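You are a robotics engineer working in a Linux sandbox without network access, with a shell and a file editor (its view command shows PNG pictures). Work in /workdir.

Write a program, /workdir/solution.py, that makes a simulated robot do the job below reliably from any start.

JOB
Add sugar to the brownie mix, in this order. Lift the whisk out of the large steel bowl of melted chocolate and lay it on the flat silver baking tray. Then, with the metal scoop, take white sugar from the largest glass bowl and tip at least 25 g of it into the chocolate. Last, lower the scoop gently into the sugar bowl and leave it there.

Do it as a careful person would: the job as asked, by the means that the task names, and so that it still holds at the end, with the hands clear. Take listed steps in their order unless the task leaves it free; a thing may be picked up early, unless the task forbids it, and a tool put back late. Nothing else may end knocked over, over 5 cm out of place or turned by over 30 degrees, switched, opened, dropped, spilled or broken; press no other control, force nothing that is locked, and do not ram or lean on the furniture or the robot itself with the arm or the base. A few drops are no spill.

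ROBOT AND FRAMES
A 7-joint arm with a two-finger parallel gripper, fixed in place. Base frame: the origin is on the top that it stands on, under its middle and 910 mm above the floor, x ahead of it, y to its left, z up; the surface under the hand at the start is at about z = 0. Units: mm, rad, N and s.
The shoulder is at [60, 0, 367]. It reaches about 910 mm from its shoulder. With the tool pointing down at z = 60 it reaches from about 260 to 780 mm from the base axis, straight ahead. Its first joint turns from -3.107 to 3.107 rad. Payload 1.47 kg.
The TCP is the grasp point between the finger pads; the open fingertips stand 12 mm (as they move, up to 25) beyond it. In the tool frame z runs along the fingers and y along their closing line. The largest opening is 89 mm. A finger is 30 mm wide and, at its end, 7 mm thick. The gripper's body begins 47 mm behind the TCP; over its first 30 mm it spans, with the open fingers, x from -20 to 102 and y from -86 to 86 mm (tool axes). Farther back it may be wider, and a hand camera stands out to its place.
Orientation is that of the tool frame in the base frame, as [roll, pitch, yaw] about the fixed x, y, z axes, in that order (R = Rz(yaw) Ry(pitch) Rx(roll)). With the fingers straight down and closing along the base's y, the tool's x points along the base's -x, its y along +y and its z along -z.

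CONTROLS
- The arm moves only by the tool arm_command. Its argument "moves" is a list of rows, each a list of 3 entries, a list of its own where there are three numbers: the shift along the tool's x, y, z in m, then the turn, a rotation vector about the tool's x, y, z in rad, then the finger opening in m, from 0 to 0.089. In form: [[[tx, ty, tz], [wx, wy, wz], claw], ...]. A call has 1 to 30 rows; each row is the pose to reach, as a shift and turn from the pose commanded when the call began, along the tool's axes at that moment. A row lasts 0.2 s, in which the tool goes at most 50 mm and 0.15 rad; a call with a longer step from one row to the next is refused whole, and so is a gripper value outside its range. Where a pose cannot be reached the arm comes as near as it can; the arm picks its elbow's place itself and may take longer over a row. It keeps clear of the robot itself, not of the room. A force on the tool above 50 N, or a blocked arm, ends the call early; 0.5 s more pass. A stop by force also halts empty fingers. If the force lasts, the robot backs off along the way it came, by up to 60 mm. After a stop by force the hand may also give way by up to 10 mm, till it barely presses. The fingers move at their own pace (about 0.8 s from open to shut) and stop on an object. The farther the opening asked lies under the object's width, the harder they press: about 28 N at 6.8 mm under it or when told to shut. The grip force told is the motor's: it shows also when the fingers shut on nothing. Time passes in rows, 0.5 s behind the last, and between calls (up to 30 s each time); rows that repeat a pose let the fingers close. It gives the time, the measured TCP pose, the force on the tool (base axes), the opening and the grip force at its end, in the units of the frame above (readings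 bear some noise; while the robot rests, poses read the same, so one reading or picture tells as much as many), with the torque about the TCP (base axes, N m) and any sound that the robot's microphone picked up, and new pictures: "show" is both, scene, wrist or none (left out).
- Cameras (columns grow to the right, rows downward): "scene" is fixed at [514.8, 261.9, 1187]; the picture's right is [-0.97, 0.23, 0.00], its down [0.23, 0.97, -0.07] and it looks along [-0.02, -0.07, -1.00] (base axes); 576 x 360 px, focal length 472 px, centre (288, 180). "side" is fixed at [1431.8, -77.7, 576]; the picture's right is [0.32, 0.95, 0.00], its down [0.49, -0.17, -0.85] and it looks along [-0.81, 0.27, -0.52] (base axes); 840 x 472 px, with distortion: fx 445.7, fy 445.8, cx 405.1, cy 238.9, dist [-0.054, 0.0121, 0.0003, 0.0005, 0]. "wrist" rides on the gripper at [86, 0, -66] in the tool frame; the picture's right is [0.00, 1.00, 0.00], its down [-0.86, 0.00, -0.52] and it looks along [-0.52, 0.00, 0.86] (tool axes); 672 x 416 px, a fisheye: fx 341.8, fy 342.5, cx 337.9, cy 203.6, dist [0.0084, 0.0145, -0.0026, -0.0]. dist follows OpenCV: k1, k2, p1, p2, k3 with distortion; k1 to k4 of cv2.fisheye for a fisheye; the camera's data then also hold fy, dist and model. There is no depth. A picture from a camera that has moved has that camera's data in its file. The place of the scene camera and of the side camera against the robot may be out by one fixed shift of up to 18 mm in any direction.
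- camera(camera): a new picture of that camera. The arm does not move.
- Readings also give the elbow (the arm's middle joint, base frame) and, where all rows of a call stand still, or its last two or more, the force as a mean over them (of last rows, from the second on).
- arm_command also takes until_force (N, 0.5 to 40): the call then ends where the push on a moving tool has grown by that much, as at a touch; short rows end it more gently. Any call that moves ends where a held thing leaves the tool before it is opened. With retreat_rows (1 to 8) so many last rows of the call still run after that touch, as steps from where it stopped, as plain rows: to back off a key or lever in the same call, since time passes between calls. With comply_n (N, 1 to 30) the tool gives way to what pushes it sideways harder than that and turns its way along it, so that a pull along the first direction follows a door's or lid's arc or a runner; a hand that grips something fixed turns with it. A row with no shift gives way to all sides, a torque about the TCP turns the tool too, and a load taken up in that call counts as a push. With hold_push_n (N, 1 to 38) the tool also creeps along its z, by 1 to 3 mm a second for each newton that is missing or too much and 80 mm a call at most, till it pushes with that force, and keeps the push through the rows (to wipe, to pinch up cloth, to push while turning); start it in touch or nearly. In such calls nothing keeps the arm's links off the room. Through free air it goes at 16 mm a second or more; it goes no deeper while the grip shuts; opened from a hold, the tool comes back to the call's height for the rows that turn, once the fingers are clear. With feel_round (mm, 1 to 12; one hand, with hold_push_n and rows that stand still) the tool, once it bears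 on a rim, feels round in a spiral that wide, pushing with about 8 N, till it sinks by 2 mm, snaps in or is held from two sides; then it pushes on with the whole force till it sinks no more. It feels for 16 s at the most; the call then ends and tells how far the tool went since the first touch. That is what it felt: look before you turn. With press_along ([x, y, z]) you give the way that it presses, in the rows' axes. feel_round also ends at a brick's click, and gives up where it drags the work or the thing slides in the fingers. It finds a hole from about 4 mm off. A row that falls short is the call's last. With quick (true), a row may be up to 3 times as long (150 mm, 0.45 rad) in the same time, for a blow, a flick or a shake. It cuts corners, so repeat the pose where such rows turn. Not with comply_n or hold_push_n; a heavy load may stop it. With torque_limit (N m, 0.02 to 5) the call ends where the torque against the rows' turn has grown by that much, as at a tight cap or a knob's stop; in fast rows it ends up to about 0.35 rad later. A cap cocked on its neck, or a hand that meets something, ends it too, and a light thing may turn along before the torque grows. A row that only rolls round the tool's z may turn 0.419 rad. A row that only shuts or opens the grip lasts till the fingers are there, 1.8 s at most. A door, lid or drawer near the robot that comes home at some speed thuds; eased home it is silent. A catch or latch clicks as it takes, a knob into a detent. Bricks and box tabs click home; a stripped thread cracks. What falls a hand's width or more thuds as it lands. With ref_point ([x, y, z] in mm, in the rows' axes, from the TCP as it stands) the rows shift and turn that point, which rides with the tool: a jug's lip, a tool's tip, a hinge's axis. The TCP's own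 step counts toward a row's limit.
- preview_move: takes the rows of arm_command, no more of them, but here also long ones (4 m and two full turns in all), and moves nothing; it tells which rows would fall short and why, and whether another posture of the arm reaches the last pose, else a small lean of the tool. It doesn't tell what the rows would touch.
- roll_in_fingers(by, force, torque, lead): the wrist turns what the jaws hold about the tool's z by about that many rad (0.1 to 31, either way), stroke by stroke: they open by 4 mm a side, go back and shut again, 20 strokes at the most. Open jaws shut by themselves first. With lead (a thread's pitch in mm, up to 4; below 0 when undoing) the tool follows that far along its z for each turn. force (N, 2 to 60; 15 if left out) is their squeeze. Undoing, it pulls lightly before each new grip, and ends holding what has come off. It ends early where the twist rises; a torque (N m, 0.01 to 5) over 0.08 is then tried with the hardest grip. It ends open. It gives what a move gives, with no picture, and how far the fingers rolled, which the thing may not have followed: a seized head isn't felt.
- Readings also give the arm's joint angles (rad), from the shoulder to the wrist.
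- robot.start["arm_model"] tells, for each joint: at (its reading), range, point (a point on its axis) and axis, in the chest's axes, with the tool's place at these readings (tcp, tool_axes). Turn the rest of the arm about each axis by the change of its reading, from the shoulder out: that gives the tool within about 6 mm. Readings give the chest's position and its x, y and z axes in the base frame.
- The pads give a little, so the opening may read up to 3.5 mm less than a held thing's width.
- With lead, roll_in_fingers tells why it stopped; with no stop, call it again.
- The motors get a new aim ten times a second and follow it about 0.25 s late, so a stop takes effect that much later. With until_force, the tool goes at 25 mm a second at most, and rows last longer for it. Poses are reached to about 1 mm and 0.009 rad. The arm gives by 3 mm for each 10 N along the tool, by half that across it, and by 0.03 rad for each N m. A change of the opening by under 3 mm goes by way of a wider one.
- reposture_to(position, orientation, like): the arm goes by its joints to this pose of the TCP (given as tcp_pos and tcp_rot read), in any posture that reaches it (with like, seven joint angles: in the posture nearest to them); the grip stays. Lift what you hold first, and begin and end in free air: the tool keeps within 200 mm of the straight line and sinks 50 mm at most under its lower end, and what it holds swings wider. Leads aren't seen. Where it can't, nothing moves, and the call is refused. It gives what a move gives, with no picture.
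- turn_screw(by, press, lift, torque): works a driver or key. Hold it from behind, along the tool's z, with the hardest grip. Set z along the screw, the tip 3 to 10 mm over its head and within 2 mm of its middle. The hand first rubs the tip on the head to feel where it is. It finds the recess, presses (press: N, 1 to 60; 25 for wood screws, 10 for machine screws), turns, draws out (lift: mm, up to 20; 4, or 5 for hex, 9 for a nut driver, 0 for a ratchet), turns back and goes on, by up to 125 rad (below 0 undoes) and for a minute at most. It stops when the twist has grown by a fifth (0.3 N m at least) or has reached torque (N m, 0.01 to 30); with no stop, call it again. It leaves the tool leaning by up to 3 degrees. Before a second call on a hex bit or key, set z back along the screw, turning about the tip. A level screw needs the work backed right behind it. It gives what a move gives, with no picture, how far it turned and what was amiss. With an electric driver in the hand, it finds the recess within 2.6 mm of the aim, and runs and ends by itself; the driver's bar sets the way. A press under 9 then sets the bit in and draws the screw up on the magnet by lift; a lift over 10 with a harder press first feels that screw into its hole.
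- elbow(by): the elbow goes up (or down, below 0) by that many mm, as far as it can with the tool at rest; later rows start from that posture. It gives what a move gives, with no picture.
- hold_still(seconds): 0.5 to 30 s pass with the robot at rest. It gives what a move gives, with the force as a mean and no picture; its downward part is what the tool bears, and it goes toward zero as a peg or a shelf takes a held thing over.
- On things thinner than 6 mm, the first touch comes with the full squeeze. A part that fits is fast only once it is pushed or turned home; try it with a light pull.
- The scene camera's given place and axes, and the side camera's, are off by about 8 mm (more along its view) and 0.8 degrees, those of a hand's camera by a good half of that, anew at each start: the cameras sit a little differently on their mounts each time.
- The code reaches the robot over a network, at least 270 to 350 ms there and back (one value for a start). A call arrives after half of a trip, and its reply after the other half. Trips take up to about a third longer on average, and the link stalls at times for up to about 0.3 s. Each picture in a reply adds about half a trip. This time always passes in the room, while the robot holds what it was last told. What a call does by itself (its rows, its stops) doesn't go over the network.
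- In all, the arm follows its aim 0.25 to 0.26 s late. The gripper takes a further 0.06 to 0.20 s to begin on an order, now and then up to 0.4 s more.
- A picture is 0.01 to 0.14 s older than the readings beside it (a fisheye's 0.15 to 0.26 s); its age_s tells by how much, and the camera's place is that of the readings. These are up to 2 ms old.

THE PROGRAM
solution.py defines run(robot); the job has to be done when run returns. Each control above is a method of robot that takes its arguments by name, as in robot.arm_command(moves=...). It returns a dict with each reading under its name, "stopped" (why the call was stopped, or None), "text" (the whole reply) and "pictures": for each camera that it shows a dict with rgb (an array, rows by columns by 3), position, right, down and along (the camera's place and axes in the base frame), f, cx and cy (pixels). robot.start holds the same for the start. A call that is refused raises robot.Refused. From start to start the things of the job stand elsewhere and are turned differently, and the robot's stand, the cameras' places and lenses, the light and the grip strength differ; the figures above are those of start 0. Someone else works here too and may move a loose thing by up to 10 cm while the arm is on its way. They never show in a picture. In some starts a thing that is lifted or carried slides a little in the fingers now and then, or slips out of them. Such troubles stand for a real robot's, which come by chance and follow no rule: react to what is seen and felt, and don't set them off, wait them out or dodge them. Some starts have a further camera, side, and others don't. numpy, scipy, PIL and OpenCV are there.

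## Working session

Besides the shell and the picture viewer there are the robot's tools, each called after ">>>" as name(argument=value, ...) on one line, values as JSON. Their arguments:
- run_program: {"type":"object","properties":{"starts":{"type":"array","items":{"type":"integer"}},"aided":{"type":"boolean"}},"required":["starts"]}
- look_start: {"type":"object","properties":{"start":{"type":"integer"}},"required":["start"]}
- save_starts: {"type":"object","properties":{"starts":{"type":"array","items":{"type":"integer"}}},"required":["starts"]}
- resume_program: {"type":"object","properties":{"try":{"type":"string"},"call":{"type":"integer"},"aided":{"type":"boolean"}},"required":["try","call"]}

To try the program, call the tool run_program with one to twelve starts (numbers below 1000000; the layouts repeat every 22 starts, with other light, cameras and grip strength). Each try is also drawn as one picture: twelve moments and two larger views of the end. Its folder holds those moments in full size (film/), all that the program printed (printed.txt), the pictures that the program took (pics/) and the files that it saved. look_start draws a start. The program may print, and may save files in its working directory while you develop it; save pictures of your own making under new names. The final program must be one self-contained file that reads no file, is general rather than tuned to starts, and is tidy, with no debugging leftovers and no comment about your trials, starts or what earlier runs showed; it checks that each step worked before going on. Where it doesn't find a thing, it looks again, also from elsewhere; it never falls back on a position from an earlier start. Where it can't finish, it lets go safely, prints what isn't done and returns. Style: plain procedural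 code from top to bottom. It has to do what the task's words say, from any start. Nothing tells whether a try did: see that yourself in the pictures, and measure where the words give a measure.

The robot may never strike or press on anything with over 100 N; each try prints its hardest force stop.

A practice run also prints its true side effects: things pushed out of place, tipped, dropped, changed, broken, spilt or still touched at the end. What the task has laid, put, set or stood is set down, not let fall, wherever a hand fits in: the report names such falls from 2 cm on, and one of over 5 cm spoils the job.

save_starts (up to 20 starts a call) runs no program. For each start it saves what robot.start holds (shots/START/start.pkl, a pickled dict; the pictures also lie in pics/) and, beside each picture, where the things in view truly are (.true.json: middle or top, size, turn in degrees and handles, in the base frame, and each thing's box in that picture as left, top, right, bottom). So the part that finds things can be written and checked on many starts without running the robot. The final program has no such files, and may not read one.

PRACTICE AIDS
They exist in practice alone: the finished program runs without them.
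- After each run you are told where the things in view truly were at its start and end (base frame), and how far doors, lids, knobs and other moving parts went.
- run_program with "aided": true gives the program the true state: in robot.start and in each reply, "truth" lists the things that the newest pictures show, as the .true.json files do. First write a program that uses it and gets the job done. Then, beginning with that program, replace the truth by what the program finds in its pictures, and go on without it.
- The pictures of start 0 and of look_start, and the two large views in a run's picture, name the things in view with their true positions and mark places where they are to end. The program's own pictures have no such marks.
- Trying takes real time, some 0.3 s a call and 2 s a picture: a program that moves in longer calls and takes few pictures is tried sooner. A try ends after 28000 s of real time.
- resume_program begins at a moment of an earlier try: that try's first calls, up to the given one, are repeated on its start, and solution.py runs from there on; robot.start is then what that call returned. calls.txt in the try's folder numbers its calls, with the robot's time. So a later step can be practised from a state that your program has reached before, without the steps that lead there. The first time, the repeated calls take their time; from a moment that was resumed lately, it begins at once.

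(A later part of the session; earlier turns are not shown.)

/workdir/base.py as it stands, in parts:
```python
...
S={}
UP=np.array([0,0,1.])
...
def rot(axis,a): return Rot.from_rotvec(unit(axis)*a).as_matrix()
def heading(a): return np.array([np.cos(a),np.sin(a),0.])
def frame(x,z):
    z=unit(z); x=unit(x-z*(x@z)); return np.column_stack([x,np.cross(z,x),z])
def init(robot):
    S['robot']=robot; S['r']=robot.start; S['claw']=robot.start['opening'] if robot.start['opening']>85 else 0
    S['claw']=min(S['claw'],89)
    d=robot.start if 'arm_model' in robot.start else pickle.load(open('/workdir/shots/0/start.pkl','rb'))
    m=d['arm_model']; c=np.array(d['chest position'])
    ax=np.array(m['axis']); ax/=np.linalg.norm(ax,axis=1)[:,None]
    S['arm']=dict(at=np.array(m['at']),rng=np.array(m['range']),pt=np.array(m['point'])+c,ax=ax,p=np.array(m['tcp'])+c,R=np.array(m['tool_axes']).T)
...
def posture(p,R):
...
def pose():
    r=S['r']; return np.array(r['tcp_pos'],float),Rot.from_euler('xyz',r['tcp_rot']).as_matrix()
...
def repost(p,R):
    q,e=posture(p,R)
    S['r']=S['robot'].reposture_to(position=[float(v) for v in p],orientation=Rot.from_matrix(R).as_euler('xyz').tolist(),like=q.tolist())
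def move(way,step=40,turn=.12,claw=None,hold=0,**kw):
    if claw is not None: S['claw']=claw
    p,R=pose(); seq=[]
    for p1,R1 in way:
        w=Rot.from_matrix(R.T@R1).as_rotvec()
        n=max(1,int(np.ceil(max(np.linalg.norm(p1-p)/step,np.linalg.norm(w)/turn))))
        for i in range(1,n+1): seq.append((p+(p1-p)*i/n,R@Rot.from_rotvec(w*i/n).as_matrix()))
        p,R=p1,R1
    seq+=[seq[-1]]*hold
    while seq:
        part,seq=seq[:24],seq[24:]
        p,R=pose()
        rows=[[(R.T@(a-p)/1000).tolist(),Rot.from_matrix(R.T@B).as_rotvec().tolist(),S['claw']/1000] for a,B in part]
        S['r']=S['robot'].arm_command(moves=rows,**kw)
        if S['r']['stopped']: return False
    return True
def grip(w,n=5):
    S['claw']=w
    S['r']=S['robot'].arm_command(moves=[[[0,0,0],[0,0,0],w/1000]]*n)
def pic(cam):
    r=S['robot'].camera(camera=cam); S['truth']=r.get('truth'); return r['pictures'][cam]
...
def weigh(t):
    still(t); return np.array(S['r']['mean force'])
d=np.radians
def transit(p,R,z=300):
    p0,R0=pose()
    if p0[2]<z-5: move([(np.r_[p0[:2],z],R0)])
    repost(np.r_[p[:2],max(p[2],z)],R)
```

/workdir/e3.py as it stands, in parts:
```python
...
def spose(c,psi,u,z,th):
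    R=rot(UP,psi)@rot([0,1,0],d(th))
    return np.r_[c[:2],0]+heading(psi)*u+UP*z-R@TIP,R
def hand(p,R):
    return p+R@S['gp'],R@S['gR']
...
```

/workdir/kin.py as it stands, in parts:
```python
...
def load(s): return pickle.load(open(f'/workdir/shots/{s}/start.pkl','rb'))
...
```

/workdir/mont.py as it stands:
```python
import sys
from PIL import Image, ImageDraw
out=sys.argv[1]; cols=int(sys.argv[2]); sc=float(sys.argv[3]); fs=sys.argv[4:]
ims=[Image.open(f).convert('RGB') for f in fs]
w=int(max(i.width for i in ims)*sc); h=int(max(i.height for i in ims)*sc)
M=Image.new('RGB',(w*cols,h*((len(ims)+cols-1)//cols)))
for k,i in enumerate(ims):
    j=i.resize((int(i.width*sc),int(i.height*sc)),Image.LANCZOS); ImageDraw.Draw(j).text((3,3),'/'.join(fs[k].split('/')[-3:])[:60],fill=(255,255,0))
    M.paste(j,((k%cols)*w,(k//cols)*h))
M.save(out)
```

View /workdir/pics/a.png

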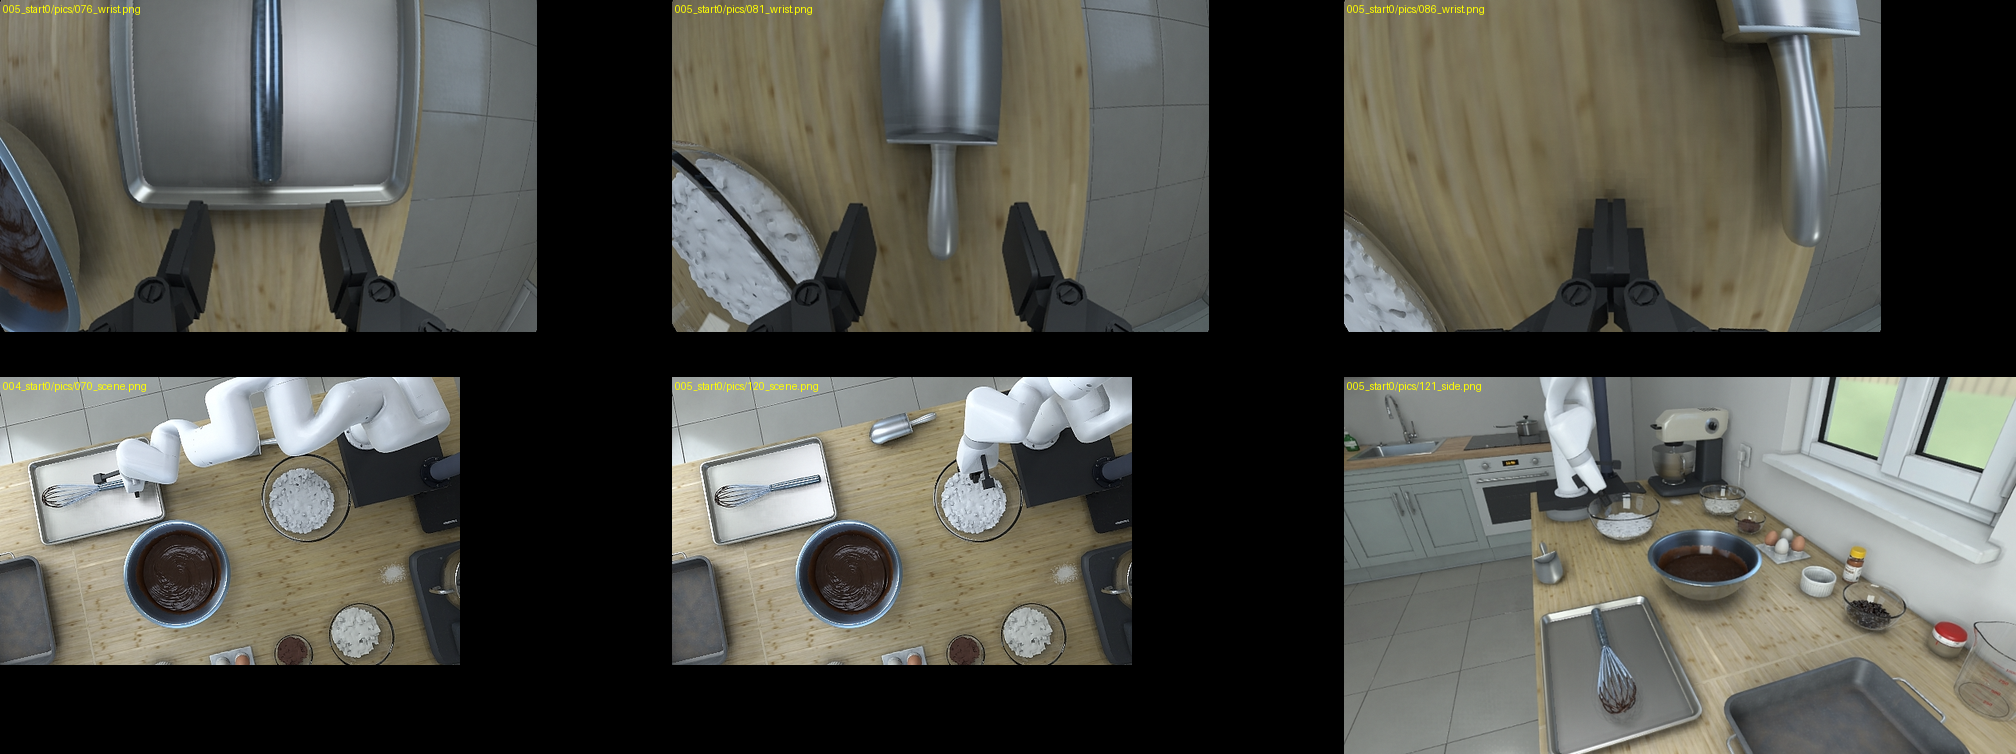

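```bash
cd /workdir; python3 - <<'E'
import re
s=open('base.py').read()
a=s.index('def move('); b=s.index('def grip(')
s=s[:a]+'''def move(way,step=40,turn=.12,claw=None,hold=0,**kw):
    if claw is not None: S['claw']=claw
    p,R=pose(); seq=[]
    for p1,R1 in way:
        w=Rot.from_matrix(R.T@R1).as_rotvec()
        n=max(1,int(np.ceil(max(np.linalg.norm(p1-p)/step,np.linalg.norm(w)/turn))))
        for i in range(1,n+1): seq.append((p+(p1-p)*i/n,R@Rot.from_rotvec(w*i/n).as_matrix()))
        p,R=p1,R1
    seq+=[seq[-1]]*hold
    while seq:
        n=min(30,int(3/turn))
        part,seq=seq[:n],seq[n:]
        p,R=pose()
        rows=[[(R.T@(a-p)/1000).tolist(),Rot.from_matrix(R.T@B).as_rotvec().tolist(),S['claw']/1000] for a,B in part]
        S['r']=S['robot'].arm_command(moves=rows,**kw)
        if S['r']['stopped']: return False
        p,R=pose()
        if np.linalg.norm(p-part[-1][0])>8: print('SHORT',S['r']['text']); return False
    return True
'''+s[b:]
open('base.py','w').write(s)
E
cat > reach.py <<'E'
exec(open('base.py').read())
class Rb: start=pickle.load(open('shots/0/start.pkl','rb'))
init(Rb)
exec(open('e3.py').read())
for a in (10,25):
  S['gR']=frame(heading(0),np.array([np.sin(d(a)),0,-np.cos(d(a))])); S['gp']=np.array([-52,0,31.])
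  for name,c,L in [('sug',(278,157),[(-45,130,58),(-45,14,58),(85,45,17),(100,130,-8)]),('sug',(373,289),[(-45,130,58),(-45,14,58),(85,45,17),(100,130,-8)]),('st',(695,254),[(40,150,-10),(-15,80,72)]),('st',(678,333),[(40,150,-10),(-15,80,72)])]:
    rho=np.arctan2(c[1],c[0]-60)
    for off in (-150,-130,-110,-90,-70,70,90,110,130,150):
        out=[posture(*hand(*spose(np.array(c,float),rho+d(off),*w))) for w in L]
        Q=np.array([o[0] for o in out]); 
        print(a,name,c,off,'err %.0f'%max(o[1] for o in out),'q4 %.2f %.2f'%(Q[:,3].min(),Q[:,3].max()),'q6 %.2f %.2f'%(Q[:,5].min(),Q[:,5].max()),'q5',Q[:,4],'q7',Q[:,6])
E
python3 reach.py
```

```text
10 sug (278, 157) -150 err 0 q4 2.51 2.93 q6 0.18 0.81 q5 [ 1.58  2.35  0.27 -0.14] q7 [1.33 0.39 2.48 2.89]
10 sug (278, 157) -130 err 0 q4 2.58 2.94 q6 0.22 0.76 q5 [ 1.29  1.89  0.37 -0.26] q7 [1.26 0.52 2.08 2.74]
10 sug (278, 157) -110 err 0 q4 2.69 2.90 q6 0.26 0.98 q5 [ 1.08  1.48  0.41 -0.39] q7 [1.08 0.54 1.73 2.58]
10 sug (278, 157) -90 err 0 q4 2.79 2.94 q6 0.31 1.23 q5 [ 0.88  1.13  0.4  -0.52] q7 [0.89 0.5  1.41 2.4 ]
10 sug (278, 157) -70 err 0 q4 2.70 2.98 q6 0.36 1.42 q5 [ 0.69  0.83  0.35 -0.68] q7 [0.7  0.42 1.1  2.21]
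10 sug (278, 157) 70 err 0 q4 2.70 2.98 q6 0.36 1.42 q5 [-0.69 -0.83 -0.35  0.68] q7 [-0.7  -0.42 -1.1  -2.21]
10 sug (278, 157) 90 err 0 q4 2.79 2.94 q6 0.31 1.23 q5 [-0.88 -1.13 -0.4   0.52] q7 [-0.89 -0.5  -1.41 -2.4 ]
10 sug (278, 157) 110 err 0 q4 2.69 2.90 q6 0.26 0.98 q5 [-1.08 -1.48 -0.41  0.39] q7 [-1.08 -0.54 -1.73 -2.58]
10 sug (278, 157) 130 err 0 q4 2.58 2.94 q6 0.22 0.76 q5 [-1.29 -1.89 -0.37  0.26] q7 [-1.26 -0.52 -2.08 -2.74]
10 sug (278, 157) 150 err 0 q4 2.51 2.93 q6 0.18 0.81 q5 [-1.58 -2.35 -0.27  0.14] q7 [-1.33 -0.39 -2.48 -2.89]
10 sug (373, 289) -150 err 0 q4 1.89 2.38 q6 0.31 1.02 q5 [ 1.66  2.18  0.15 -0.08] q7 [1.19 0.6  2.54 2.78]
10 sug (373, 289) -130 err 0 q4 2.00 2.40 q6 0.39 0.94 q5 [ 1.37  1.74  0.23 -0.25] q7 [1.15 0.7  2.15 2.62]
10 sug (373, 289) -110 err 0 q4 2.14 2.36 q6 0.43 0.90 q5 [ 1.14  1.39  0.27 -0.36] q7 [1.05 0.7  1.79 2.42]
10 sug (373, 289) -90 err 0 q4 2.28 2.40 q6 0.46 1.17 q5 [ 0.93  1.08  0.27 -0.49] q7 [0.91 0.65 1.44 2.23]
10 sug (373, 289) -70 err 0 q4 2.18 2.47 q6 0.50 1.39 q5 [ 0.73  0.81  0.25 -0.64] q7 [0.75 0.55 1.11 2.02]
10 sug (373, 289) 70 err 0 q4 2.18 2.47 q6 0.50 1.39 q5 [-0.73 -0.81 -0.25  0.64] q7 [-0.75 -0.55 -1.11 -2.02]
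10 sug (373, 289) 90 err 0 q4 2.28 2.40 q6 0.46 1.17 q5 [-0.93 -1.08 -0.27  0.49] q7 [-0.91 -0.65 -1.44 -2.23]
10 sug (373, 289) 110 err 0 q4 2.14 2.36 q6 0.43 0.90 q5 [-1.14 -1.39 -0.27  0.36] q7 [-1.05 -0.7  -1.79 -2.42]
10 sug (373, 289) 130 err 0 q4 2.00 2.40 q6 0.39 0.94 q5 [-1.37 -1.74 -0.23  0.25] q7 [-1.15 -0.7  -2.15 -2.62]
10 sug (373, 289) 150 err 0 q4 1.89 2.38 q6 0.31 1.02 q5 [-1.66 -2.18 -0.15  0.08] q7 [-1.18 -0.6  -2.54 -2.78]
10 st (695, 254) -150 err 133 q4 0.20 1.68 q6 0.53 1.73 q5 [-0.02  1.89] q7 [2.71 0.91]
10 st (695, 254) -130 err 99 q4 0.20 1.59 q6 0.86 1.69 q5 [-0.03  1.5 ] q7 [2.43 1.02]
10 st (695, 254) -110 err 51 q4 0.20 1.32 q6 1.20 1.64 q5 [-0.07  1.22] q7 [2.14 1.06]
10 st (695, 254) -90 err 0 q4 0.74 0.79 q6 1.34 1.61 q5 [-0.34  1.02] q7 [1.96 1.12]
10 st (695, 254) -70 err 49 q4 0.25 1.40 q6 0.94 1.94 q5 [-0.44  0.33] q7 [1.76 1.22]
10 st (695, 254) 70 err 49 q4 0.25 1.40 q6 0.94 1.94 q5 [ 0.44 -0.33] q7 [-1.76 -1.22]
10 st (695, 254) 90 err 0 q4 0.74 0.79 q6 1.34 1.61 q5 [ 0.34 -1.02] q7 [-1.95 -1.12]
10 st (695, 254) 110 err 51 q4 0.20 1.32 q6 1.20 1.64 q5 [ 0.07 -1.22] q7 [-2.14 -1.06]
10 st (695, 254) 130 err 99 q4 0.20 1.59 q6 0.86 1.69 q5 [ 0.03 -1.5 ] q7 [-2.43 -1.02]
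10 st (695, 254) 150 err 133 q4 0.20 1.68 q6 0.53 1.73 q5 [ 0.01 -1.89] q7 [-2.71 -0.91]
10 st (678, 333) -150 err 149 q4 0.20 1.60 q6 0.52 1.72 q5 [-0.01  1.84] q7 [2.71 0.97]
10 st (678, 333) -130 err 115 q4 0.20 1.50 q6 0.85 1.68 q5 [-0.03  1.47] q7 [2.42 1.07]
10 st (678, 333) -110 err 67 q4 0.20 1.21 q6 1.22 1.63 q5 [-0.06  1.2 ] q7 [2.14 1.11]
10 st (678, 333) -90 err 9 q4 0.30 0.38 q6 1.52 1.67 q5 [-0.17  0.85] q7 [1.86 1.29]
10 st (678, 333) -70 err 66 q4 0.23 1.29 q6 0.99 1.94 q5 [-0.42  0.27] q7 [1.73 1.23]
10 st (678, 333) 70 err 66 q4 0.23 1.29 q6 0.99 1.94 q5 [ 0.42 -0.27] q7 [-1.73 -1.23]
10 st (678, 333) 90 err 9 q4 0.30 0.38 q6 1.52 1.67 q5 [ 0.16 -0.86] q7 [-1.86 -1.29]
10 st (678, 333) 110 err 67 q4 0.20 1.21 q6 1.22 1.63 q5 [ 0.05 -1.2 ] q7 [-2.14 -1.11]
10 st (678, 333) 130 err 115 q4 0.20 1.50 q6 0.85 1.68 q5 [ 0.03 -1.47] q7 [-2.42 -1.07]
10 st (678, 333) 150 err 149 q4 0.20 1.60 q6 0.52 1.72 q5 [ 0.01 -1.84] q7 [-2.71 -0.97]
25 sug (278, 157) -150 err 0 q4 2.28 2.90 q6 0.17 1.11 q5 [ 0.7   1.99 -0.1  -0.13] q7 [2.15 0.9  2.83 2.91]
25 sug (278, 157) -130 err 0 q4 2.38 2.87 q6 0.34 1.04 q5 [ 0.78  1.58 -0.19 -0.3 ] q7 [1.77 0.98 2.62 2.83]
25 sug (278, 157) -110 err 0 q4 2.52 2.87 q6 0.45 0.96 q5 [ 0.75  1.26 -0.27 -0.48] q7 [1.47 0.93 2.4  2.75]
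25 sug (278, 157) -90 err 0 q4 2.69 2.89 q6 0.40 1.07 q5 [ 0.67  0.99 -0.36 -0.66] q7 [1.2  0.81 2.16 2.67]
25 sug (278, 157) -70 err 0 q4 2.76 3.00 q6 0.33 1.27 q5 [ 0.56  0.75 -0.45 -0.89] q7 [0.93 0.66 1.89 2.59]
25 sug (278, 157) 70 err 0 q4 2.76 3.00 q6 0.33 1.27 q5 [-0.56 -0.75  0.45  0.89] q7 [-0.93 -0.66 -1.89 -2.59]
25 sug (278, 157) 90 err 0 q4 2.69 2.89 q6 0.40 1.07 q5 [-0.67 -0.99  0.36  0.66] q7 [-1.2  -0.81 -2.16 -2.67]
25 sug (278, 157) 110 err 0 q4 2.52 2.87 q6 0.45 0.96 q5 [-0.75 -1.26  0.27  0.48] q7 [-1.47 -0.93 -2.4  -2.75]
25 sug (278, 157) 130 err 0 q4 2.38 2.87 q6 0.34 1.04 q5 [-0.78 -1.58  0.19  0.3 ] q7 [-1.77 -0.98 -2.62 -2.83]
25 sug (278, 157) 150 err 0 q4 2.28 2.90 q6 0.17 1.11 q5 [-0.7  -1.99  0.1   0.13] q7 [-2.15 -0.9  -2.83 -2.91]
25 sug (373, 289) -150 err 0 q4 1.58 2.37 q6 0.20 1.37 q5 [ 0.78  1.51 -0.05 -0.11] q7 [2.02 1.32 2.74 2.81]
25 sug (373, 289) -130 err 0 q4 1.75 2.35 q6 0.40 1.26 q5 [ 0.84  1.3  -0.15 -0.34] q7 [1.67 1.2  2.52 2.71]
25 sug (373, 289) -110 err 0 q4 1.97 2.35 q6 0.59 1.10 q5 [ 0.79  1.09 -0.21 -0.5 ] q7 [1.4  1.05 2.26 2.57]
25 sug (373, 289) -90 err 0 q4 2.20 2.37 q6 0.52 1.01 q5 [ 0.7   0.89 -0.28 -0.69] q7 [1.15 0.89 1.99 2.47]
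25 sug (373, 289) -70 err 0 q4 2.25 2.49 q6 0.43 1.20 q5 [ 0.58  0.69 -0.34 -0.95] q7 [0.91 0.72 1.7  2.39]
25 sug (373, 289) 70 err 0 q4 2.25 2.49 q6 0.43 1.20 q5 [-0.58 -0.69  0.34  0.95] q7 [-0.91 -0.72 -1.7  -2.39]
25 sug (373, 289) 90 err 0 q4 2.20 2.37 q6 0.52 1.01 q5 [-0.7  -0.89  0.28  0.69] q7 [-1.15 -0.89 -1.99 -2.47]
25 sug (373, 289) 110 err 0 q4 1.97 2.35 q6 0.59 1.10 q5 [-0.79 -1.09  0.21  0.5 ] q7 [-1.4  -1.05 -2.26 -2.57]
25 sug (373, 289) 130 err 0 q4 1.75 2.35 q6 0.40 1.26 q5 [-0.84 -1.3   0.15  0.34] q7 [-1.67 -1.2  -2.52 -2.71]
25 sug (373, 289) 150 err 0 q4 1.58 2.37 q6 0.20 1.37 q5 [-0.78 -1.51  0.05  0.11] q7 [-2.02 -1.32 -2.74 -2.81]
25 st (695, 254) -150 err 187 q4 0.20 1.64 q6 0.40 1.93 q5 [-0.02  1.27] q7 [2.69 1.52]
25 st (695, 254) -130 err 146 q4 0.20 1.53 q6 0.74 1.86 q5 [-0.04  1.11] q7 [2.41 1.38]
25 st (695, 254) -110 err 86 q4 0.20 1.31 q6 1.08 1.76 q5 [-0.09  0.95] q7 [2.15 1.27]
25 st (695, 254) -90 err 11 q4 0.22 0.91 q6 1.47 1.64 q5 [-0.3   0.81] q7 [1.93 1.18]
25 st (695, 254) -70 err 26 q4 0.20 1.38 q6 1.04 1.89 q5 [-0.73  0.29] q7 [2.  1.2]
25 st (695, 254) 70 err 26 q4 0.20 1.38 q6 1.04 1.89 q5 [ 0.73 -0.3 ] q7 [-2.  -1.2]
25 st (695, 254) 90 err 11 q4 0.22 0.91 q6 1.47 1.64 q5 [ 0.3  -0.81] q7 [-1.93 -1.18]
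25 st (695, 254) 110 err 86 q4 0.20 1.31 q6 1.08 1.77 q5 [ 0.08 -0.95] q7 [-2.15 -1.27]
25 st (695, 254) 130 err 146 q4 0.20 1.53 q6 0.74 1.86 q5 [ 0.04 -1.11] q7 [-2.41 -1.38]
25 st (695, 254) 150 err 187 q4 0.20 1.64 q6 0.40 1.93 q5 [ 0.02 -1.27] q7 [-2.69 -1.52]
25 st (678, 333) -150 err 203 q4 0.20 1.56 q6 0.41 1.92 q5 [-0.02  1.2 ] q7 [2.69 1.59]
25 st (678, 333) -130 err 162 q4 0.20 1.44 q6 0.75 1.85 q5 [-0.04  1.08] q7 [2.41 1.43]
25 st (678, 333) -110 err 101 q4 0.20 1.19 q6 1.11 1.75 q5 [-0.08  0.93] q7 [2.14 1.31]
25 st (678, 333) -90 err 26 q4 0.21 0.64 q6 1.55 1.63 q5 [-0.22  0.8 ] q7 [1.91 1.26]
25 st (678, 333) -70 err 43 q4 0.20 1.27 q6 1.07 1.88 q5 [-0.71  0.22] q7 [1.96 1.21]
25 st (678, 333) 70 err 43 q4 0.20 1.27 q6 1.08 1.88 q5 [ 0.71 -0.23] q7 [-1.96 -1.21]
25 st (678, 333) 90 err 26 q4 0.21 0.64 q6 1.54 1.63 q5 [ 0.22 -0.8 ] q7 [-1.91 -1.26]
25 st (678, 333) 110 err 101 q4 0.20 1.19 q6 1.11 1.75 q5 [ 0.07 -0.93] q7 [-2.14 -1.31]
25 st (678, 333) 130 err 162 q4 0.20 1.44 q6 0.75 1.85 q5 [ 0.04 -1.08] q7 [-2.41 -1.43]
25 st (678, 333) 150 err 203 q4 0.20 1.56 q6 0.41 1.92 q5 [ 0.02 -1.21] q7 [-2.69 -1.58]
```

```bash
cd /workdir; cat > e4.py <<'E'
import time
TIP=np.array([109,0,6.])
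def spose(c,psi,u,z,th):
    R=rot(UP,psi)@rot([0,1,0],d(th))
    return np.r_[c[:2],0]+heading(psi)*u+UP*z-R@TIP,R
def hand(p,R):
    return p+R@S['gp'],R@S['gR']
def get(name):
    L=[t for t in S['truth'] if name in t['name'] and 'centre' in t]
    return L[0] if L else None
def inhand():
    t=get('scoop'); p,R=pose()
    if t is None: return
    Rs=R@S['gR'].T; ps=p-Rs@S['gp']
    print('    scoop off',Rs.T@(np.array(t['centre'])-ps)-[0,0,20.5],'tilt',t['tilt'],'vs %.0f'%np.degrees(np.arccos(Rs[2,2])),'yaw',t['yaw'],'vs %.0f'%np.degrees(np.arctan2(-Rs[1,0],-Rs[0,0])), 'bowl',(get('sugar') or {}).get('centre'))
def log(tag):
    r=S['r']; print(tag,'t=%.1f'%r['clock'],'real %.0f'%(time.time()-S['t0']),'F',r['wrist_force'],'T',r['wrist_torque'],'op',r['opening'],r['grasp_force'],r['stopped'] or '',r.get('sound',''))
def run(robot):
    init(robot); S['claw']=60; S['t0']=time.time()
    S['truth']=robot.start['truth']; su=np.array(get('sugar')['centre'],float)
    a=d(20)
    S['gR']=frame(heading(0),np.array([np.sin(a),0,-np.cos(a)])); S['gp']=np.array([-50,0,31.])
    for k in range(3):
        t=get('scoop'); sc=np.r_[t['centre'][:2],0]; Rs=rot(UP,d(t['yaw']-180))
        p,R=hand(sc,Rs)
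        if k==0: transit(p+UP*100,R,220)
        move([(p+UP*80,R)],claw=60); pic('wrist'); z0=weigh(3)
        move([(p,R)],step=15); pic('wrist'); print(t,get('scoop'))
        if np.linalg.norm(np.array(get('scoop')['centre'])-t['centre'])<5: break
        move([(p+UP*80,R)])
    grip(0); log('grip'); pic('wrist'); inhand()
    move([(p+UP*150,R)],step=20); pic('wrist'); inhand(); w0=weigh(5); print('empty',z0,w0)
    rho=np.arctan2(su[1],su[0]-60)
    side=-1 if S['r']['joint angles'][6]>0 else 1
    psi=rho+side*d(90)
    way=lambda L,c=su,ps=psi:[hand(*spose(c,ps,*w)) for w in L]
    repost(*way([(30,190,0)])[0])
    move(way([(-45,130,58),(-45,55,58)]),step=25); log('above'); pic('wrist'); inhand()
    for w in [(-45,30,58),(-35,16,55),(-10,14,47),(20,14,38),(50,15,30),(72,27,22),(86,45,15),(95,70,6),(100,140,-10)]:
        move(way([w]),step=6,turn=.04); log(str(w)); pic('wrist'); inhand()
    print('full',weigh(5)-w0); pic('scene'); pic('side'); log('end')
    move(way([(30,150,-10),(0,115,20)]),step=15,turn=.06); pic('wrist')
    for th in (30,40,50,60,72):
        move(way([(-10,90,th)]),step=10,turn=.06,hold=2); print(th,weigh(2)-w0); pic('wrist')
    move(way([(60,150,10),(65,70,20)]),step=25); 
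    move(way([(65,15,20)]),step=2,until_force=2); log('down'); print(pose()[0],weigh(2)); pic('wrist'); inhand()
    grip(45); pic('wrist'); inhand()
    p,R=pose(); move([(p+UP*150,R)],step=20); pic('wrist'); pic('scene'); pic('side'); print(get('scoop'),su)
E
cat base.py e4.py > solution.py
```

```text
(no output)
```

>>> run_program(starts=[1,3], aided=true)

```text
start 1: the program ran to its end; ended at 107 s after 62 calls; force stops 0; side effects: whisk doesn't lie flat; picture: runs/006_start1/film.png
truly, at the start (base frame, mm): steel balloon whisk middle [650.0, 279.0, 90.0], turned 140.0 degrees; baking sheet top [804.0, 30.0, 4.0], turned 0.0 degrees; flour scoop middle [471.0, -27.0, 21.0], turned 37.0 degrees; large glass bowl of sugar middle [271.0, 246.0, 53.0], turned -89.0 degrees; large steel mixing bowl middle [599.0, 333.0, 53.0], turned 0.0 degrees; sugar bowl top [271.0, 246.0, 5.0], turned -89.0 degrees
truly, at the end (base frame, mm): steel balloon whisk middle [650.0, 279.0, 90.0], turned 140.0 degrees; baking sheet top [804.0, 30.0, 4.0], turned 0.0 degrees; flour scoop middle [223.0, 291.0, 81.0], turned 140.0 degrees; large glass bowl of sugar middle [271.0, 246.0, 53.0], turned -89.0 degrees; large steel mixing bowl middle [599.0, 333.0, 53.0], turned 0.0 degrees; sugar bowl top [271.0, 246.0, 5.0], turned -89.0 degrees; glass bowl of flour middle [134.0, 620.0, 43.0], turned 0.0 degrees; stand mixer beater middle [-120.0, 535.0, 131.0], turned to 0.0 degrees (shut 0.0, open 180.0); mixer bowl middle [-102.0, 535.0, 116.0], turned 0.0 degrees; small glass bowl of cocoa middle [329.0, 635.0, 28.0], turned 0.0 degrees
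truly, parts that move: left bench cupboard door turns from 0 (shut) to 108 (open) degrees: 0 at the start, 0 to 0 on the way, 0 at the end; stand mixer beater turns from 0 (shut) to 180 (open) degrees: 0 at the start, 0 to 0 on the way, 0 at the end; stand mixer head turns from 0 (shut) to 50 (open) degrees: -0 at the start, -0 to -0 on the way, -0 at the end; stand mixer speed dial turns from 0 (shut) to 120 (open) degrees: 0 at the start, 0 to 0 on the way, 0 at the end; top left bench unit drawer slides from 0 (shut) to 475 (open) mm: 0 at the start, 0 to 0 on the way, 0 at the end
8 yaw 144.0 vs 139 bowl [271.0, 246.0, 53.0]
(-45, 30, 58) t=35.0 real 62 F [-1.2, 1.2, 2.3] T [0.0, -0.01, -0.02] op 19.1 21.9  
    scoop off [-0.99  2.68 -7.56] tilt 65 vs 58 yaw 143.0 vs 139 bowl [271.0, 246.0, 53.0]
(-35, 16, 55) t=36.9 real 73 F [-1.7, 1.5, 3.1] T [0.02, 0.01, 0.04] op 19.1 22.1  
    scoop off [-0.33  3.18 -3.24] tilt 59 vs 55 yaw 142.0 vs 140 bowl [271.0, 246.0, 53.0]
(-10, 14, 47) t=39.1 real 88 F [-2.4, 1.7, 3.2] T [0.01, 0.02, 0.0] op 19.1 22.2  
    scoop off [-0.44  2.62 -2.5 ] tilt 51 vs 47 yaw 142.0 vs 140 bowl [271.0, 246.0, 53.0]
(20, 14, 38) t=41.5 real 109 F [-1.0, 1.7, 1.9] T [0.02, -0.04, 0.04] op 19.1 21.9  
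    scoop off [-0.25  3.56 -1.28] tilt 40 vs 38 yaw 141.0 vs 140 bowl [271.0, 246.0, 53.0]
(50, 15, 30) t=43.6 real 123 F [-2.1, 2.2, 1.0] T [0.03, 0.01, -0.01] op 19.1 22.1  
    scoop off [-0.3   3.37 -1.9 ] tilt 33 vs 30 yaw 141.0 vs 139 bowl [271.0, 246.0, 53.0]
(72, 27, 22) t=45.8 real 138 F [-2.6, 1.8, 1.1] T [0.03, 0.07, -0.02] op 19.1 22.0  
    scoop off [-0.89  2.69 -6.2 ] tilt 28 vs 22 yaw 141.0 vs 139 bowl [271.0, 246.0, 53.0]
(86, 45, 15) t=47.9 real 155 F [-4.0, 1.9, 0.1] T [0.04, 0.06, 0.01] op 18.8 22.2  
    scoop off [ -3.5    2.39 -13.16] tilt 29 vs 15 yaw 141.0 vs 140 bowl [271.0, 246.0, 53.0]
(95, 70, 6) t=50.1 real 169 F [-3.1, 2.7, 1.6] T [0.06, -0.01, 0.0] op 18.8 21.7  
    scoop off [ -7.83   3.14 -21.89] tilt 28 vs 6 yaw 141.0 vs 139 bowl [271.0, 246.0, 53.0]
(100, 140, -10) t=52.9 real 183 F [-0.4, -0.4, -1.4] T [0.04, 0.06, -0.02] op 16.8 22.3  
    scoop off [-25.58   2.37 -43.44] tilt 36 vs 10 yaw 141.0 vs 140 bowl [271.0, 246.0, 53.0]
full [ 0.08 -0.13 -0.14]
end t=59.2 real 224 F [-0.8, -0.1, -1.7] T [0.01, 0.03, -0.01] op 16.8 21.7  
30 [ 1.82 -2.03  2.42]
40 [ 0.06  0.01 -0.3 ]
50 [-0.02 -0.11 -0.36]
60 [ 0.12 -0.04 -0.24]
72 [ 0.24 -0.14 -0.23]
down t=96.6 real 370 F [-1.0, 0.5, 0.3] T [0.01, -0.02, -0.01] op 15.7 22.3 stopped in row 7: the force on the tool changed by as much as was asked; the commanded pose now lies on the row's line, as far along as the tool got 
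[214.  296.7 137. ] [-0.33  0.46  0.63]
    scoop off [-14.19   2.17 -28.93] tilt 38 vs 20 yaw 140.0 vs 139 bowl [271.0, 246.0, 53.0]
    scoop off [-20.5    2.17 -38.57] tilt 30 vs 20 yaw 140.0 vs 139 bowl [271.0, 246.0, 53.0]
{'name': 'flour scoop', 'centre': [223.0, 291.0, 81.0], 'size': [219.0, 75.0, 41.0], 'yaw': 140.0, 'tilt': 30, 'foot_top_z': [5.0, 157.0], 'handles': [[179.0, 325.0, 117.0]]} [271. 246.  53.]

start 3: the program ran to its end; ended at 108 s after 63 calls; force stops 1, the hardest at 50 N; side effects: whisk doesn't lie flat; picture: runs/006_start3/film.png
truly, at the start (base frame, mm): steel balloon whisk middle [702.0, 279.0, 90.0], turned 140.0 degrees; baking sheet top [855.0, 30.0, 4.0], turned 0.0 degrees; flour scoop middle [396.0, 7.0, 21.0], turned 159.0 degrees; large glass bowl of sugar middle [355.0, 230.0, 53.0], turned 0.0 degrees; large steel mixing bowl middle [651.0, 333.0, 53.0], turned 0.0 degrees; sugar bowl top [355.0, 230.0, 5.0], turned 0.0 degrees
truly, at the end (base frame, mm): steel balloon whisk middle [702.0, 279.0, 90.0], turned 140.0 degrees; baking sheet top [855.0, 30.0, 4.0], turned 0.0 degrees; flour scoop middle [396.0, 7.0, 21.0], turned 159.0 degrees; large glass bowl of sugar middle [355.0, 230.0, 53.0], turned 0.0 degrees; large steel mixing bowl middle [651.0, 333.0, 53.0], turned 0.0 degrees; sugar bowl top [355.0, 230.0, 5.0], turned 0.0 degrees; glass bowl of flour middle [185.0, 620.0, 43.0], turned 0.0 degrees; small glass bowl of cocoa middle [380.0, 635.0, 28.0], turned 0.0 degrees
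truly, parts that move: top left bench unit drawer slides from 0 (shut) to 475 (open) mm: 0 at the start, 0 to 0 on the way, 0 at the end; second left bench unit drawer slides from 0 (shut) to 475 (open) mm: 0 at the start, 0 to 0 on the way, 0 at the end; stand mixer beater turns from 0 (shut) to 180 (open) degrees: 0 at the start, 0 to 0 on the way, 0 at the end; stand mixer head turns from 0 (shut) to 50 (open) degrees: -0 at the start, -0 to -0 on the way, -0 at the end
-0.01]
above t=30.4 real 47 F [1.1, -0.8, -0.3] T [0.01, -0.01, 0.03] op 0.0 18.4  
    scoop off [ 266.4  -104.46  176.2 ] tilt 0 vs 58 yaw 159.0 vs 128 bowl [355.0, 230.0, 53.0]
(-45, 30, 58) t=32.4 real 51 F [0.7, -0.6, 0.2] T [-0.01, -0.01, -0.02] op 0.0 17.3  
    scoop off [ 248.21 -105.37  189.45] tilt 0 vs 58 yaw 159.0 vs 128 bowl [355.0, 230.0, 53.0]
(-35, 16, 55) t=34.5 real 55 F [0.0, -0.9, 0.0] T [0.0, -0.02, 0.0] op 0.0 18.1  
    scoop off [ 239.44 -106.32  182.71] tilt 0 vs 55 yaw 159.0 vs 129 bowl [355.0, 230.0, 53.0]
(-10, 14, 47) t=36.5 real 60 F [0.0, 0.1, 0.2] T [0.0, 0.02, -0.02] op 0.0 17.9  
    scoop off [ 248.92 -103.39  143.38] tilt 0 vs 47 yaw 159.0 vs 127 bowl [355.0, 230.0, 53.0]
(20, 14, 38) t=38.8 real 65 F [0.1, 0.7, -0.3] T [0.0, 0.0, 0.02] op 0.0 18.4  
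    scoop off [ 246.91 -104.75  103.34] tilt 0 vs 38 yaw 159.0 vs 128 bowl [355.0, 230.0, 53.0]
(50, 15, 30) t=40.9 real 70 F [0.0, -0.7, 0.6] T [0.02, 0.01, -0.01] op 0.0 18.1  
    scoop off [ 236.94 -104.7    66.66] tilt 0 vs 30 yaw 159.0 vs 128 bowl [355.0, 230.0, 53.0]
(72, 27, 22) t=43.1 real 74 F [-0.9, 0.5, 0.3] T [0.0, -0.01, -0.02] op 0.0 17.5  
    scoop off [ 231.2  -104.     26.66] tilt 0 vs 22 yaw 159.0 vs 128 bowl [355.0, 230.0, 53.0]
(86, 45, 15) t=45.0 real 79 F [-0.9, 0.3, 0.4] T [-0.02, -0.02, 0.04] op 0.0 17.6  
    scoop off [ 225.84 -105.79   -7.32] tilt 0 vs 15 yaw 159.0 vs 128 bowl [355.0, 230.0, 53.0]
(95, 70, 6) t=47.1 real 84 F [-0.4, 1.3, -0.7] T [0.0, -0.03, -0.02] op 0.0 18.1  
    scoop off [ 220.2  -104.86  -51.18] tilt 0 vs 6 yaw 159.0 vs 128 bowl [355.0, 230.0, 53.0]
(100, 140, -10) t=49.9 real 90 F [0.0, 0.0, -0.5] T [0.0, 0.03, 0.05] op 0.0 17.7  
    scoop off [ 187.21 -105.45 -150.13] tilt 0 vs 10 yaw 159.0 vs 128 bowl [355.0, 230.0, 53.0]
full [ 0.13 -0.09  0.01]
end t=56.2 real 104 F [0.5, -0.4, 0.8] T [-0.01, -0.01, -0.02] op 0.0 17.9  
30 [ 0.08 -0.14  0.04]
40 [ 0.23 -0.06 -0.06]
50 [ 0.37 -0.11 -0.11]
60 [ 0.34 -0.05  0.11]
72 [ 0.22 -0.13 -0.12]
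down t=97.7 real 172 F [0.1, 0.3, 0.1] T [-0.02, -0.02, 0.0] op 0.0 17.8  
[308.5 289.2  92.6] [-0.06  0.19 -0.12]
    scoop off [ 234.25 -104.03   38.72] tilt 0 vs 20 yaw 159.0 vs 128 bowl [355.0, 230.0, 53.0]
    scoop off [ 233.55 -105.89   38.86] tilt 0 vs 20 yaw 159.0 vs 128 bowl [355.0, 230.0, 53.0]
{'name': 'flour scoop', 'centre': [396.0, 7.0, 21.0], 'size': [219.0, 75.0, 41.0], 'yaw': 159.0, 'tilt': 0, 'foot_top_z': [0.0, 41.0], 'handles': [[334.0, 29.0, 25.0]]} [355. 230.  53.]
```

```bash
cd /workdir; head -8 runs/006_start1/printed.txt | cut -c1-420; head -12 runs/006_start3/printed.txt | cut -c1-420;  python3 mont.py pics/a.png 5 0.55 $(ls runs/006_start1/pics/*wrist.png | tail -n +2 ) $(ls runs/006_start3/pics/*wrist.png | sed -n 2,4p)
```

```text
{'name': 'flour scoop', 'centre': [471.0, -27.0, 21.0], 'size': [219.0, 75.0, 41.0], 'yaw': 37.0, 'tilt': 0, 'foot_top_z': [0.0, 41.0], 'handles': [[522.0, 14.0, 25.0]]} {'name': 'flour scoop', 'centre': [471.0, -27.0, 21.0], 'size': [219.0, 75.0, 41.0], 'yaw': 37.0, 'tilt': 0, 'foot_top_z': [0.0, 41.0], 'handles': [[522.0, 14.0, 25.0]]}
grip t=17.6 real 25 F [0.0, -0.2, -0.3] T [0.03, 0.04, -0.04] op 19.1 22.1  
    scoop off [0.04 1.57 1.51] tilt 0 vs 0 yaw 37.0 vs 37 bowl [271.0, 246.0, 53.0]
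    scoop off [-1.25  2.67 -8.64] tilt 9 vs 0 yaw 39.0 vs 37 bowl [271.0, 246.0, 53.0]
empty [ 0.08 -0.1   0.07] [-0.1   0.01 -1.13]
above t=32.6 real 48 F [0.1, -0.8, -1.4] T [0.01, 0.01, -0.05] op 19.1 22.2  
    scoop off [-1.74  2.79 -9.65] tilt 68 vs 58 yaw 144.0 vs 139 bowl [271.0, 246.0, 53.0]
(-45, 30, 58) t=35.0 real 62 F [-1.2, 1.2, 2.3] T [0.0, -0.01, -0.02] op 19.1 21.9  
{'name': 'flour scoop', 'centre': [396.0, 7.0, 21.0], 'size': [219.0, 75.0, 41.0], 'yaw': 159.0, 'tilt': 0, 'foot_top_z': [0.0, 41.0], 'handles': [[334.0, 29.0, 25.0]]} {'name': 'flour scoop', 'centre': [396.0, 7.0, 21.0], 'size': [219.0, 75.0, 41.0], 'yaw': 159.0, 'tilt': 0, 'foot_top_z': [0.0, 41.0], 'handles': [[334.0, 29.0, 25.0]]}
grip t=15.7 real 25 F [-0.5, 0.7, -0.1] T [0.02, 0.02, -0.02] op 0.0 17.8  
    scoop off [ -0.29  -0.47 -28.7 ] tilt 0 vs 0 yaw 159.0 vs 159 bowl [355.0, 230.0, 53.0]
    scoop off [   0.46   -0.9  -149.2 ] tilt 0 vs 0 yaw 159.0 vs 159 bowl [355.0, 230.0, 53.0]
empty [-0.06 -0.05  0.01] [-0.18  0.1  -0.01]
above t=30.4 real 47 F [1.1, -0.8, -0.3] T [0.01, -0.01, 0.03] op 0.0 18.4  
    scoop off [ 266.4  -104.46  176.2 ] tilt 0 vs 58 yaw 159.0 vs 128 bowl [355.0, 230.0, 53.0]
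(-45, 30, 58) t=32.4 real 51 F [0.7, -0.6, 0.2] T [-0.01, -0.01, -0.02] op 0.0 17.3  
    scoop off [ 248.21 -105.37  189.45] tilt 0 vs 58 yaw 159.0 vs 128 bowl [355.0, 230.0, 53.0]
(-35, 16, 55) t=34.5 real 55 F [0.0, -0.9, 0.0] T [0.0, -0.02, 0.0] op 0.0 18.1  
    scoop off [ 239.44 -106.32  182.71] tilt 0 vs 55 yaw 159.0 vs 129 bowl [355.0, 230.0, 53.0]
(-10, 14, 47) t=36.5 real 60 F [0.0, 0.1, 0.2] T [0.0, 0.02, -0.02] op 0.0 17.9  
```

View /workdir/pics/a.png

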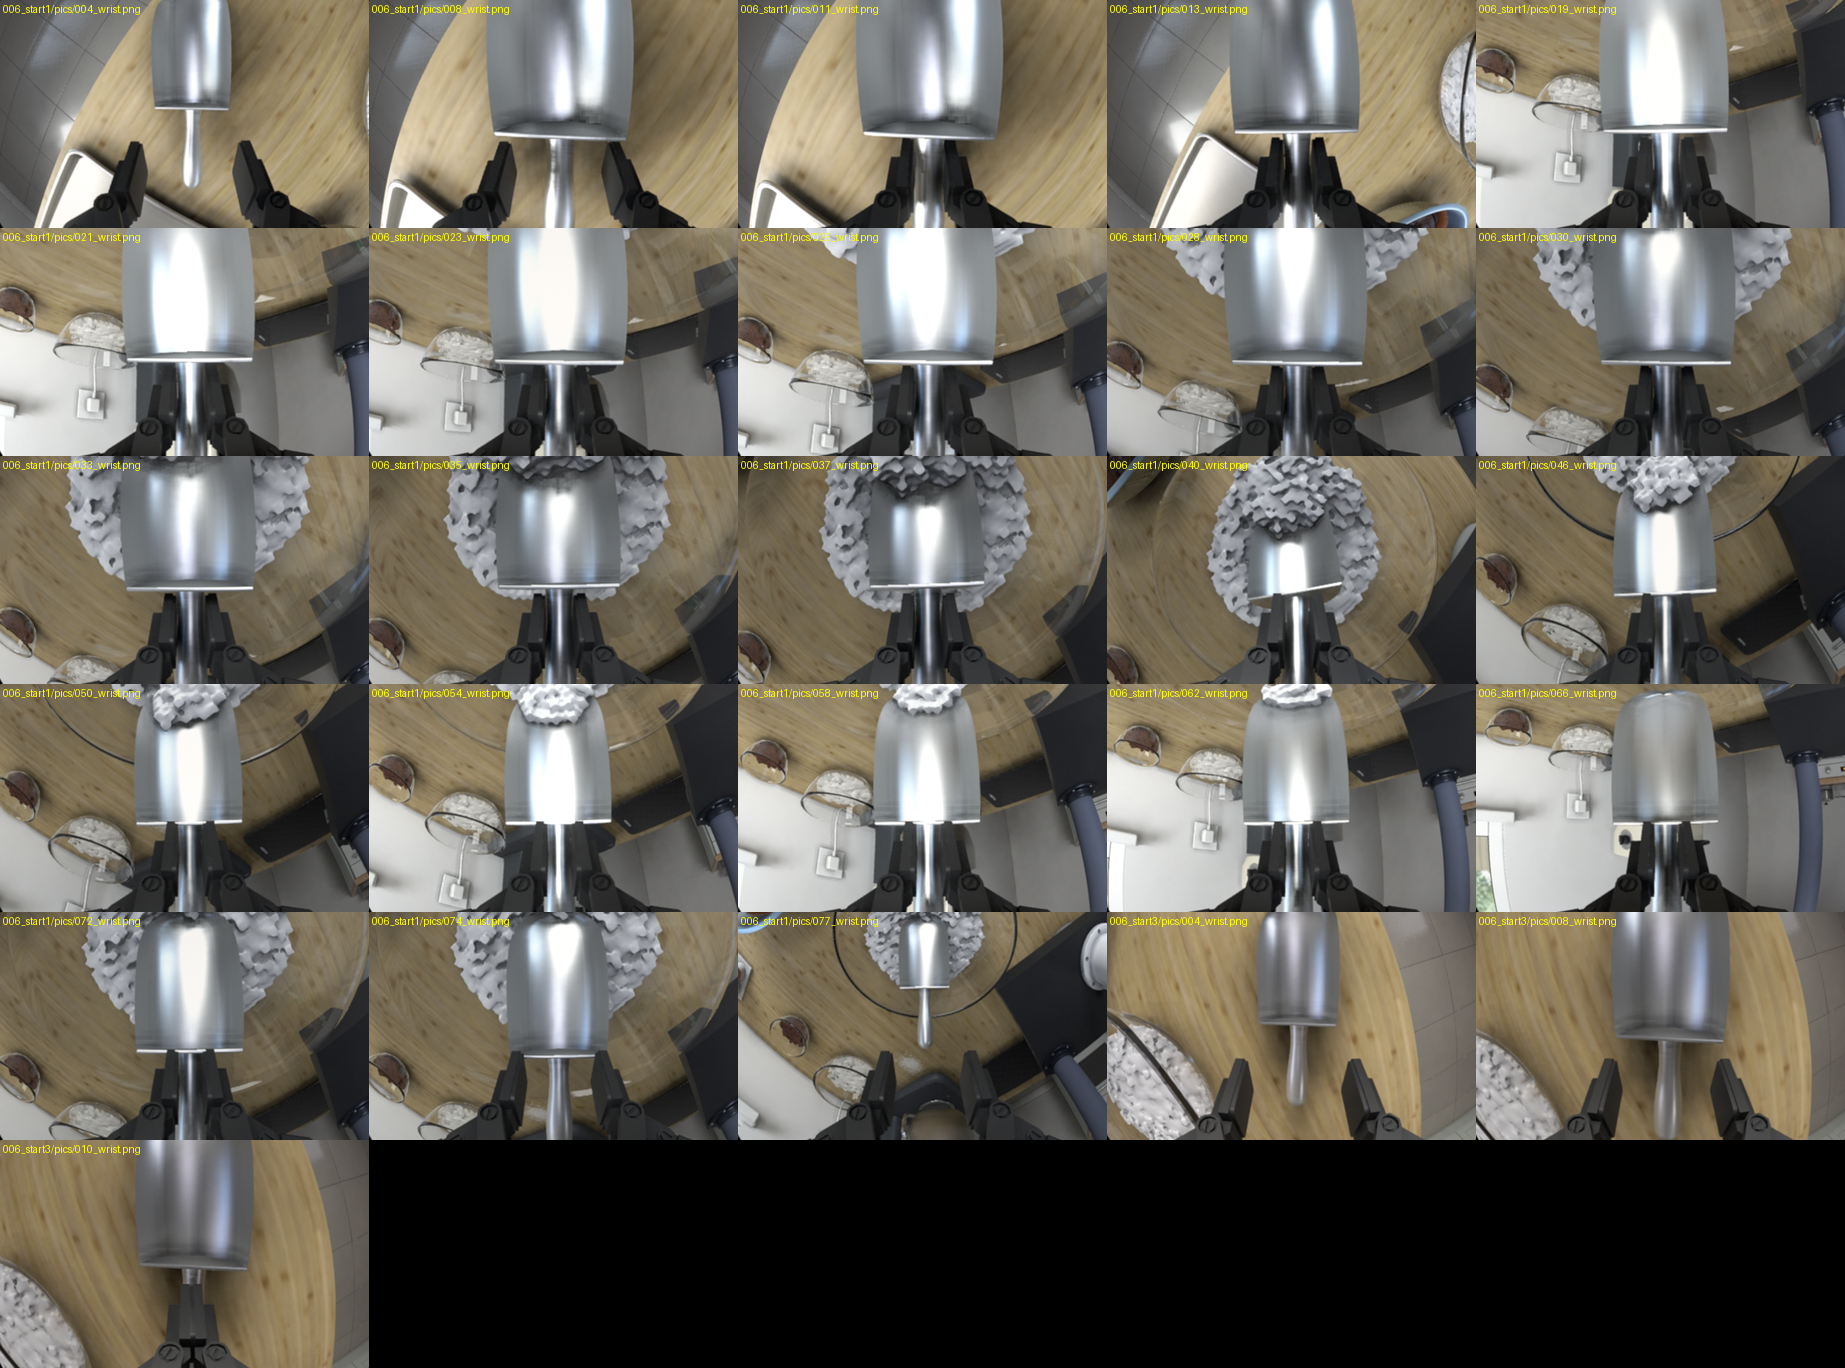

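```bash
cd /workdir; head -12 runs/006_start3/calls.txt; ls runs/006_start3/film; python3 mont.py pics/a.png 2 1.3 $(ls runs/006_start3/film/* | sed -n 2,3p); cat runs/006_start3/pics/008_wrist.json; echo; cat runs/006_start3/pics/004_wrist.json
```

```text
1 4.5 s reposture_to
2 6.5 s arm_command
3 6.8 s camera
4 10.8 s hold_still
5 12.7 s arm_command
6 13.2 s camera
7 15.7 s arm_command
8 16.1 s camera
9 18.6 s arm_command
10 18.9 s camera
11 24.8 s hold_still
12 27.2 s reposture_to
00_0s.png
01_13s.png
02_25s.png
03_30s.png
04_43s.png
05_56s.png
06_63s.png
07_73s.png
08_84s.png
09_90s.png
10_103s.png
11_108s.png
{"position": [404.3, 4.7, 152.3], "right": [-0.3556, -0.9346, -0.0026], "down": [-0.9175, 0.3487, 0.191], "along": [-0.1777, 0.0703, -0.9816], "f": 341.8, "cx": 337.9, "cy": 203.6, "fy": 342.5, "dist": [0.0084, 0.0145, -0.0026, -0.0], "model": "fisheye", "age_s": 0.196}
{"position": [404.1, 4.9, 203.0], "right": [-0.3558, -0.9345, -0.0007], "down": [-0.9174, 0.3492, 0.1909], "along": [-0.1782, 0.0686, -0.9816], "f": 341.8, "cx": 337.9, "cy": 203.6, "fy": 342.5, "dist": [0.0084, 0.0145, -0.0026, -0.0], "model": "fisheye", "age_s": 0.2}
```

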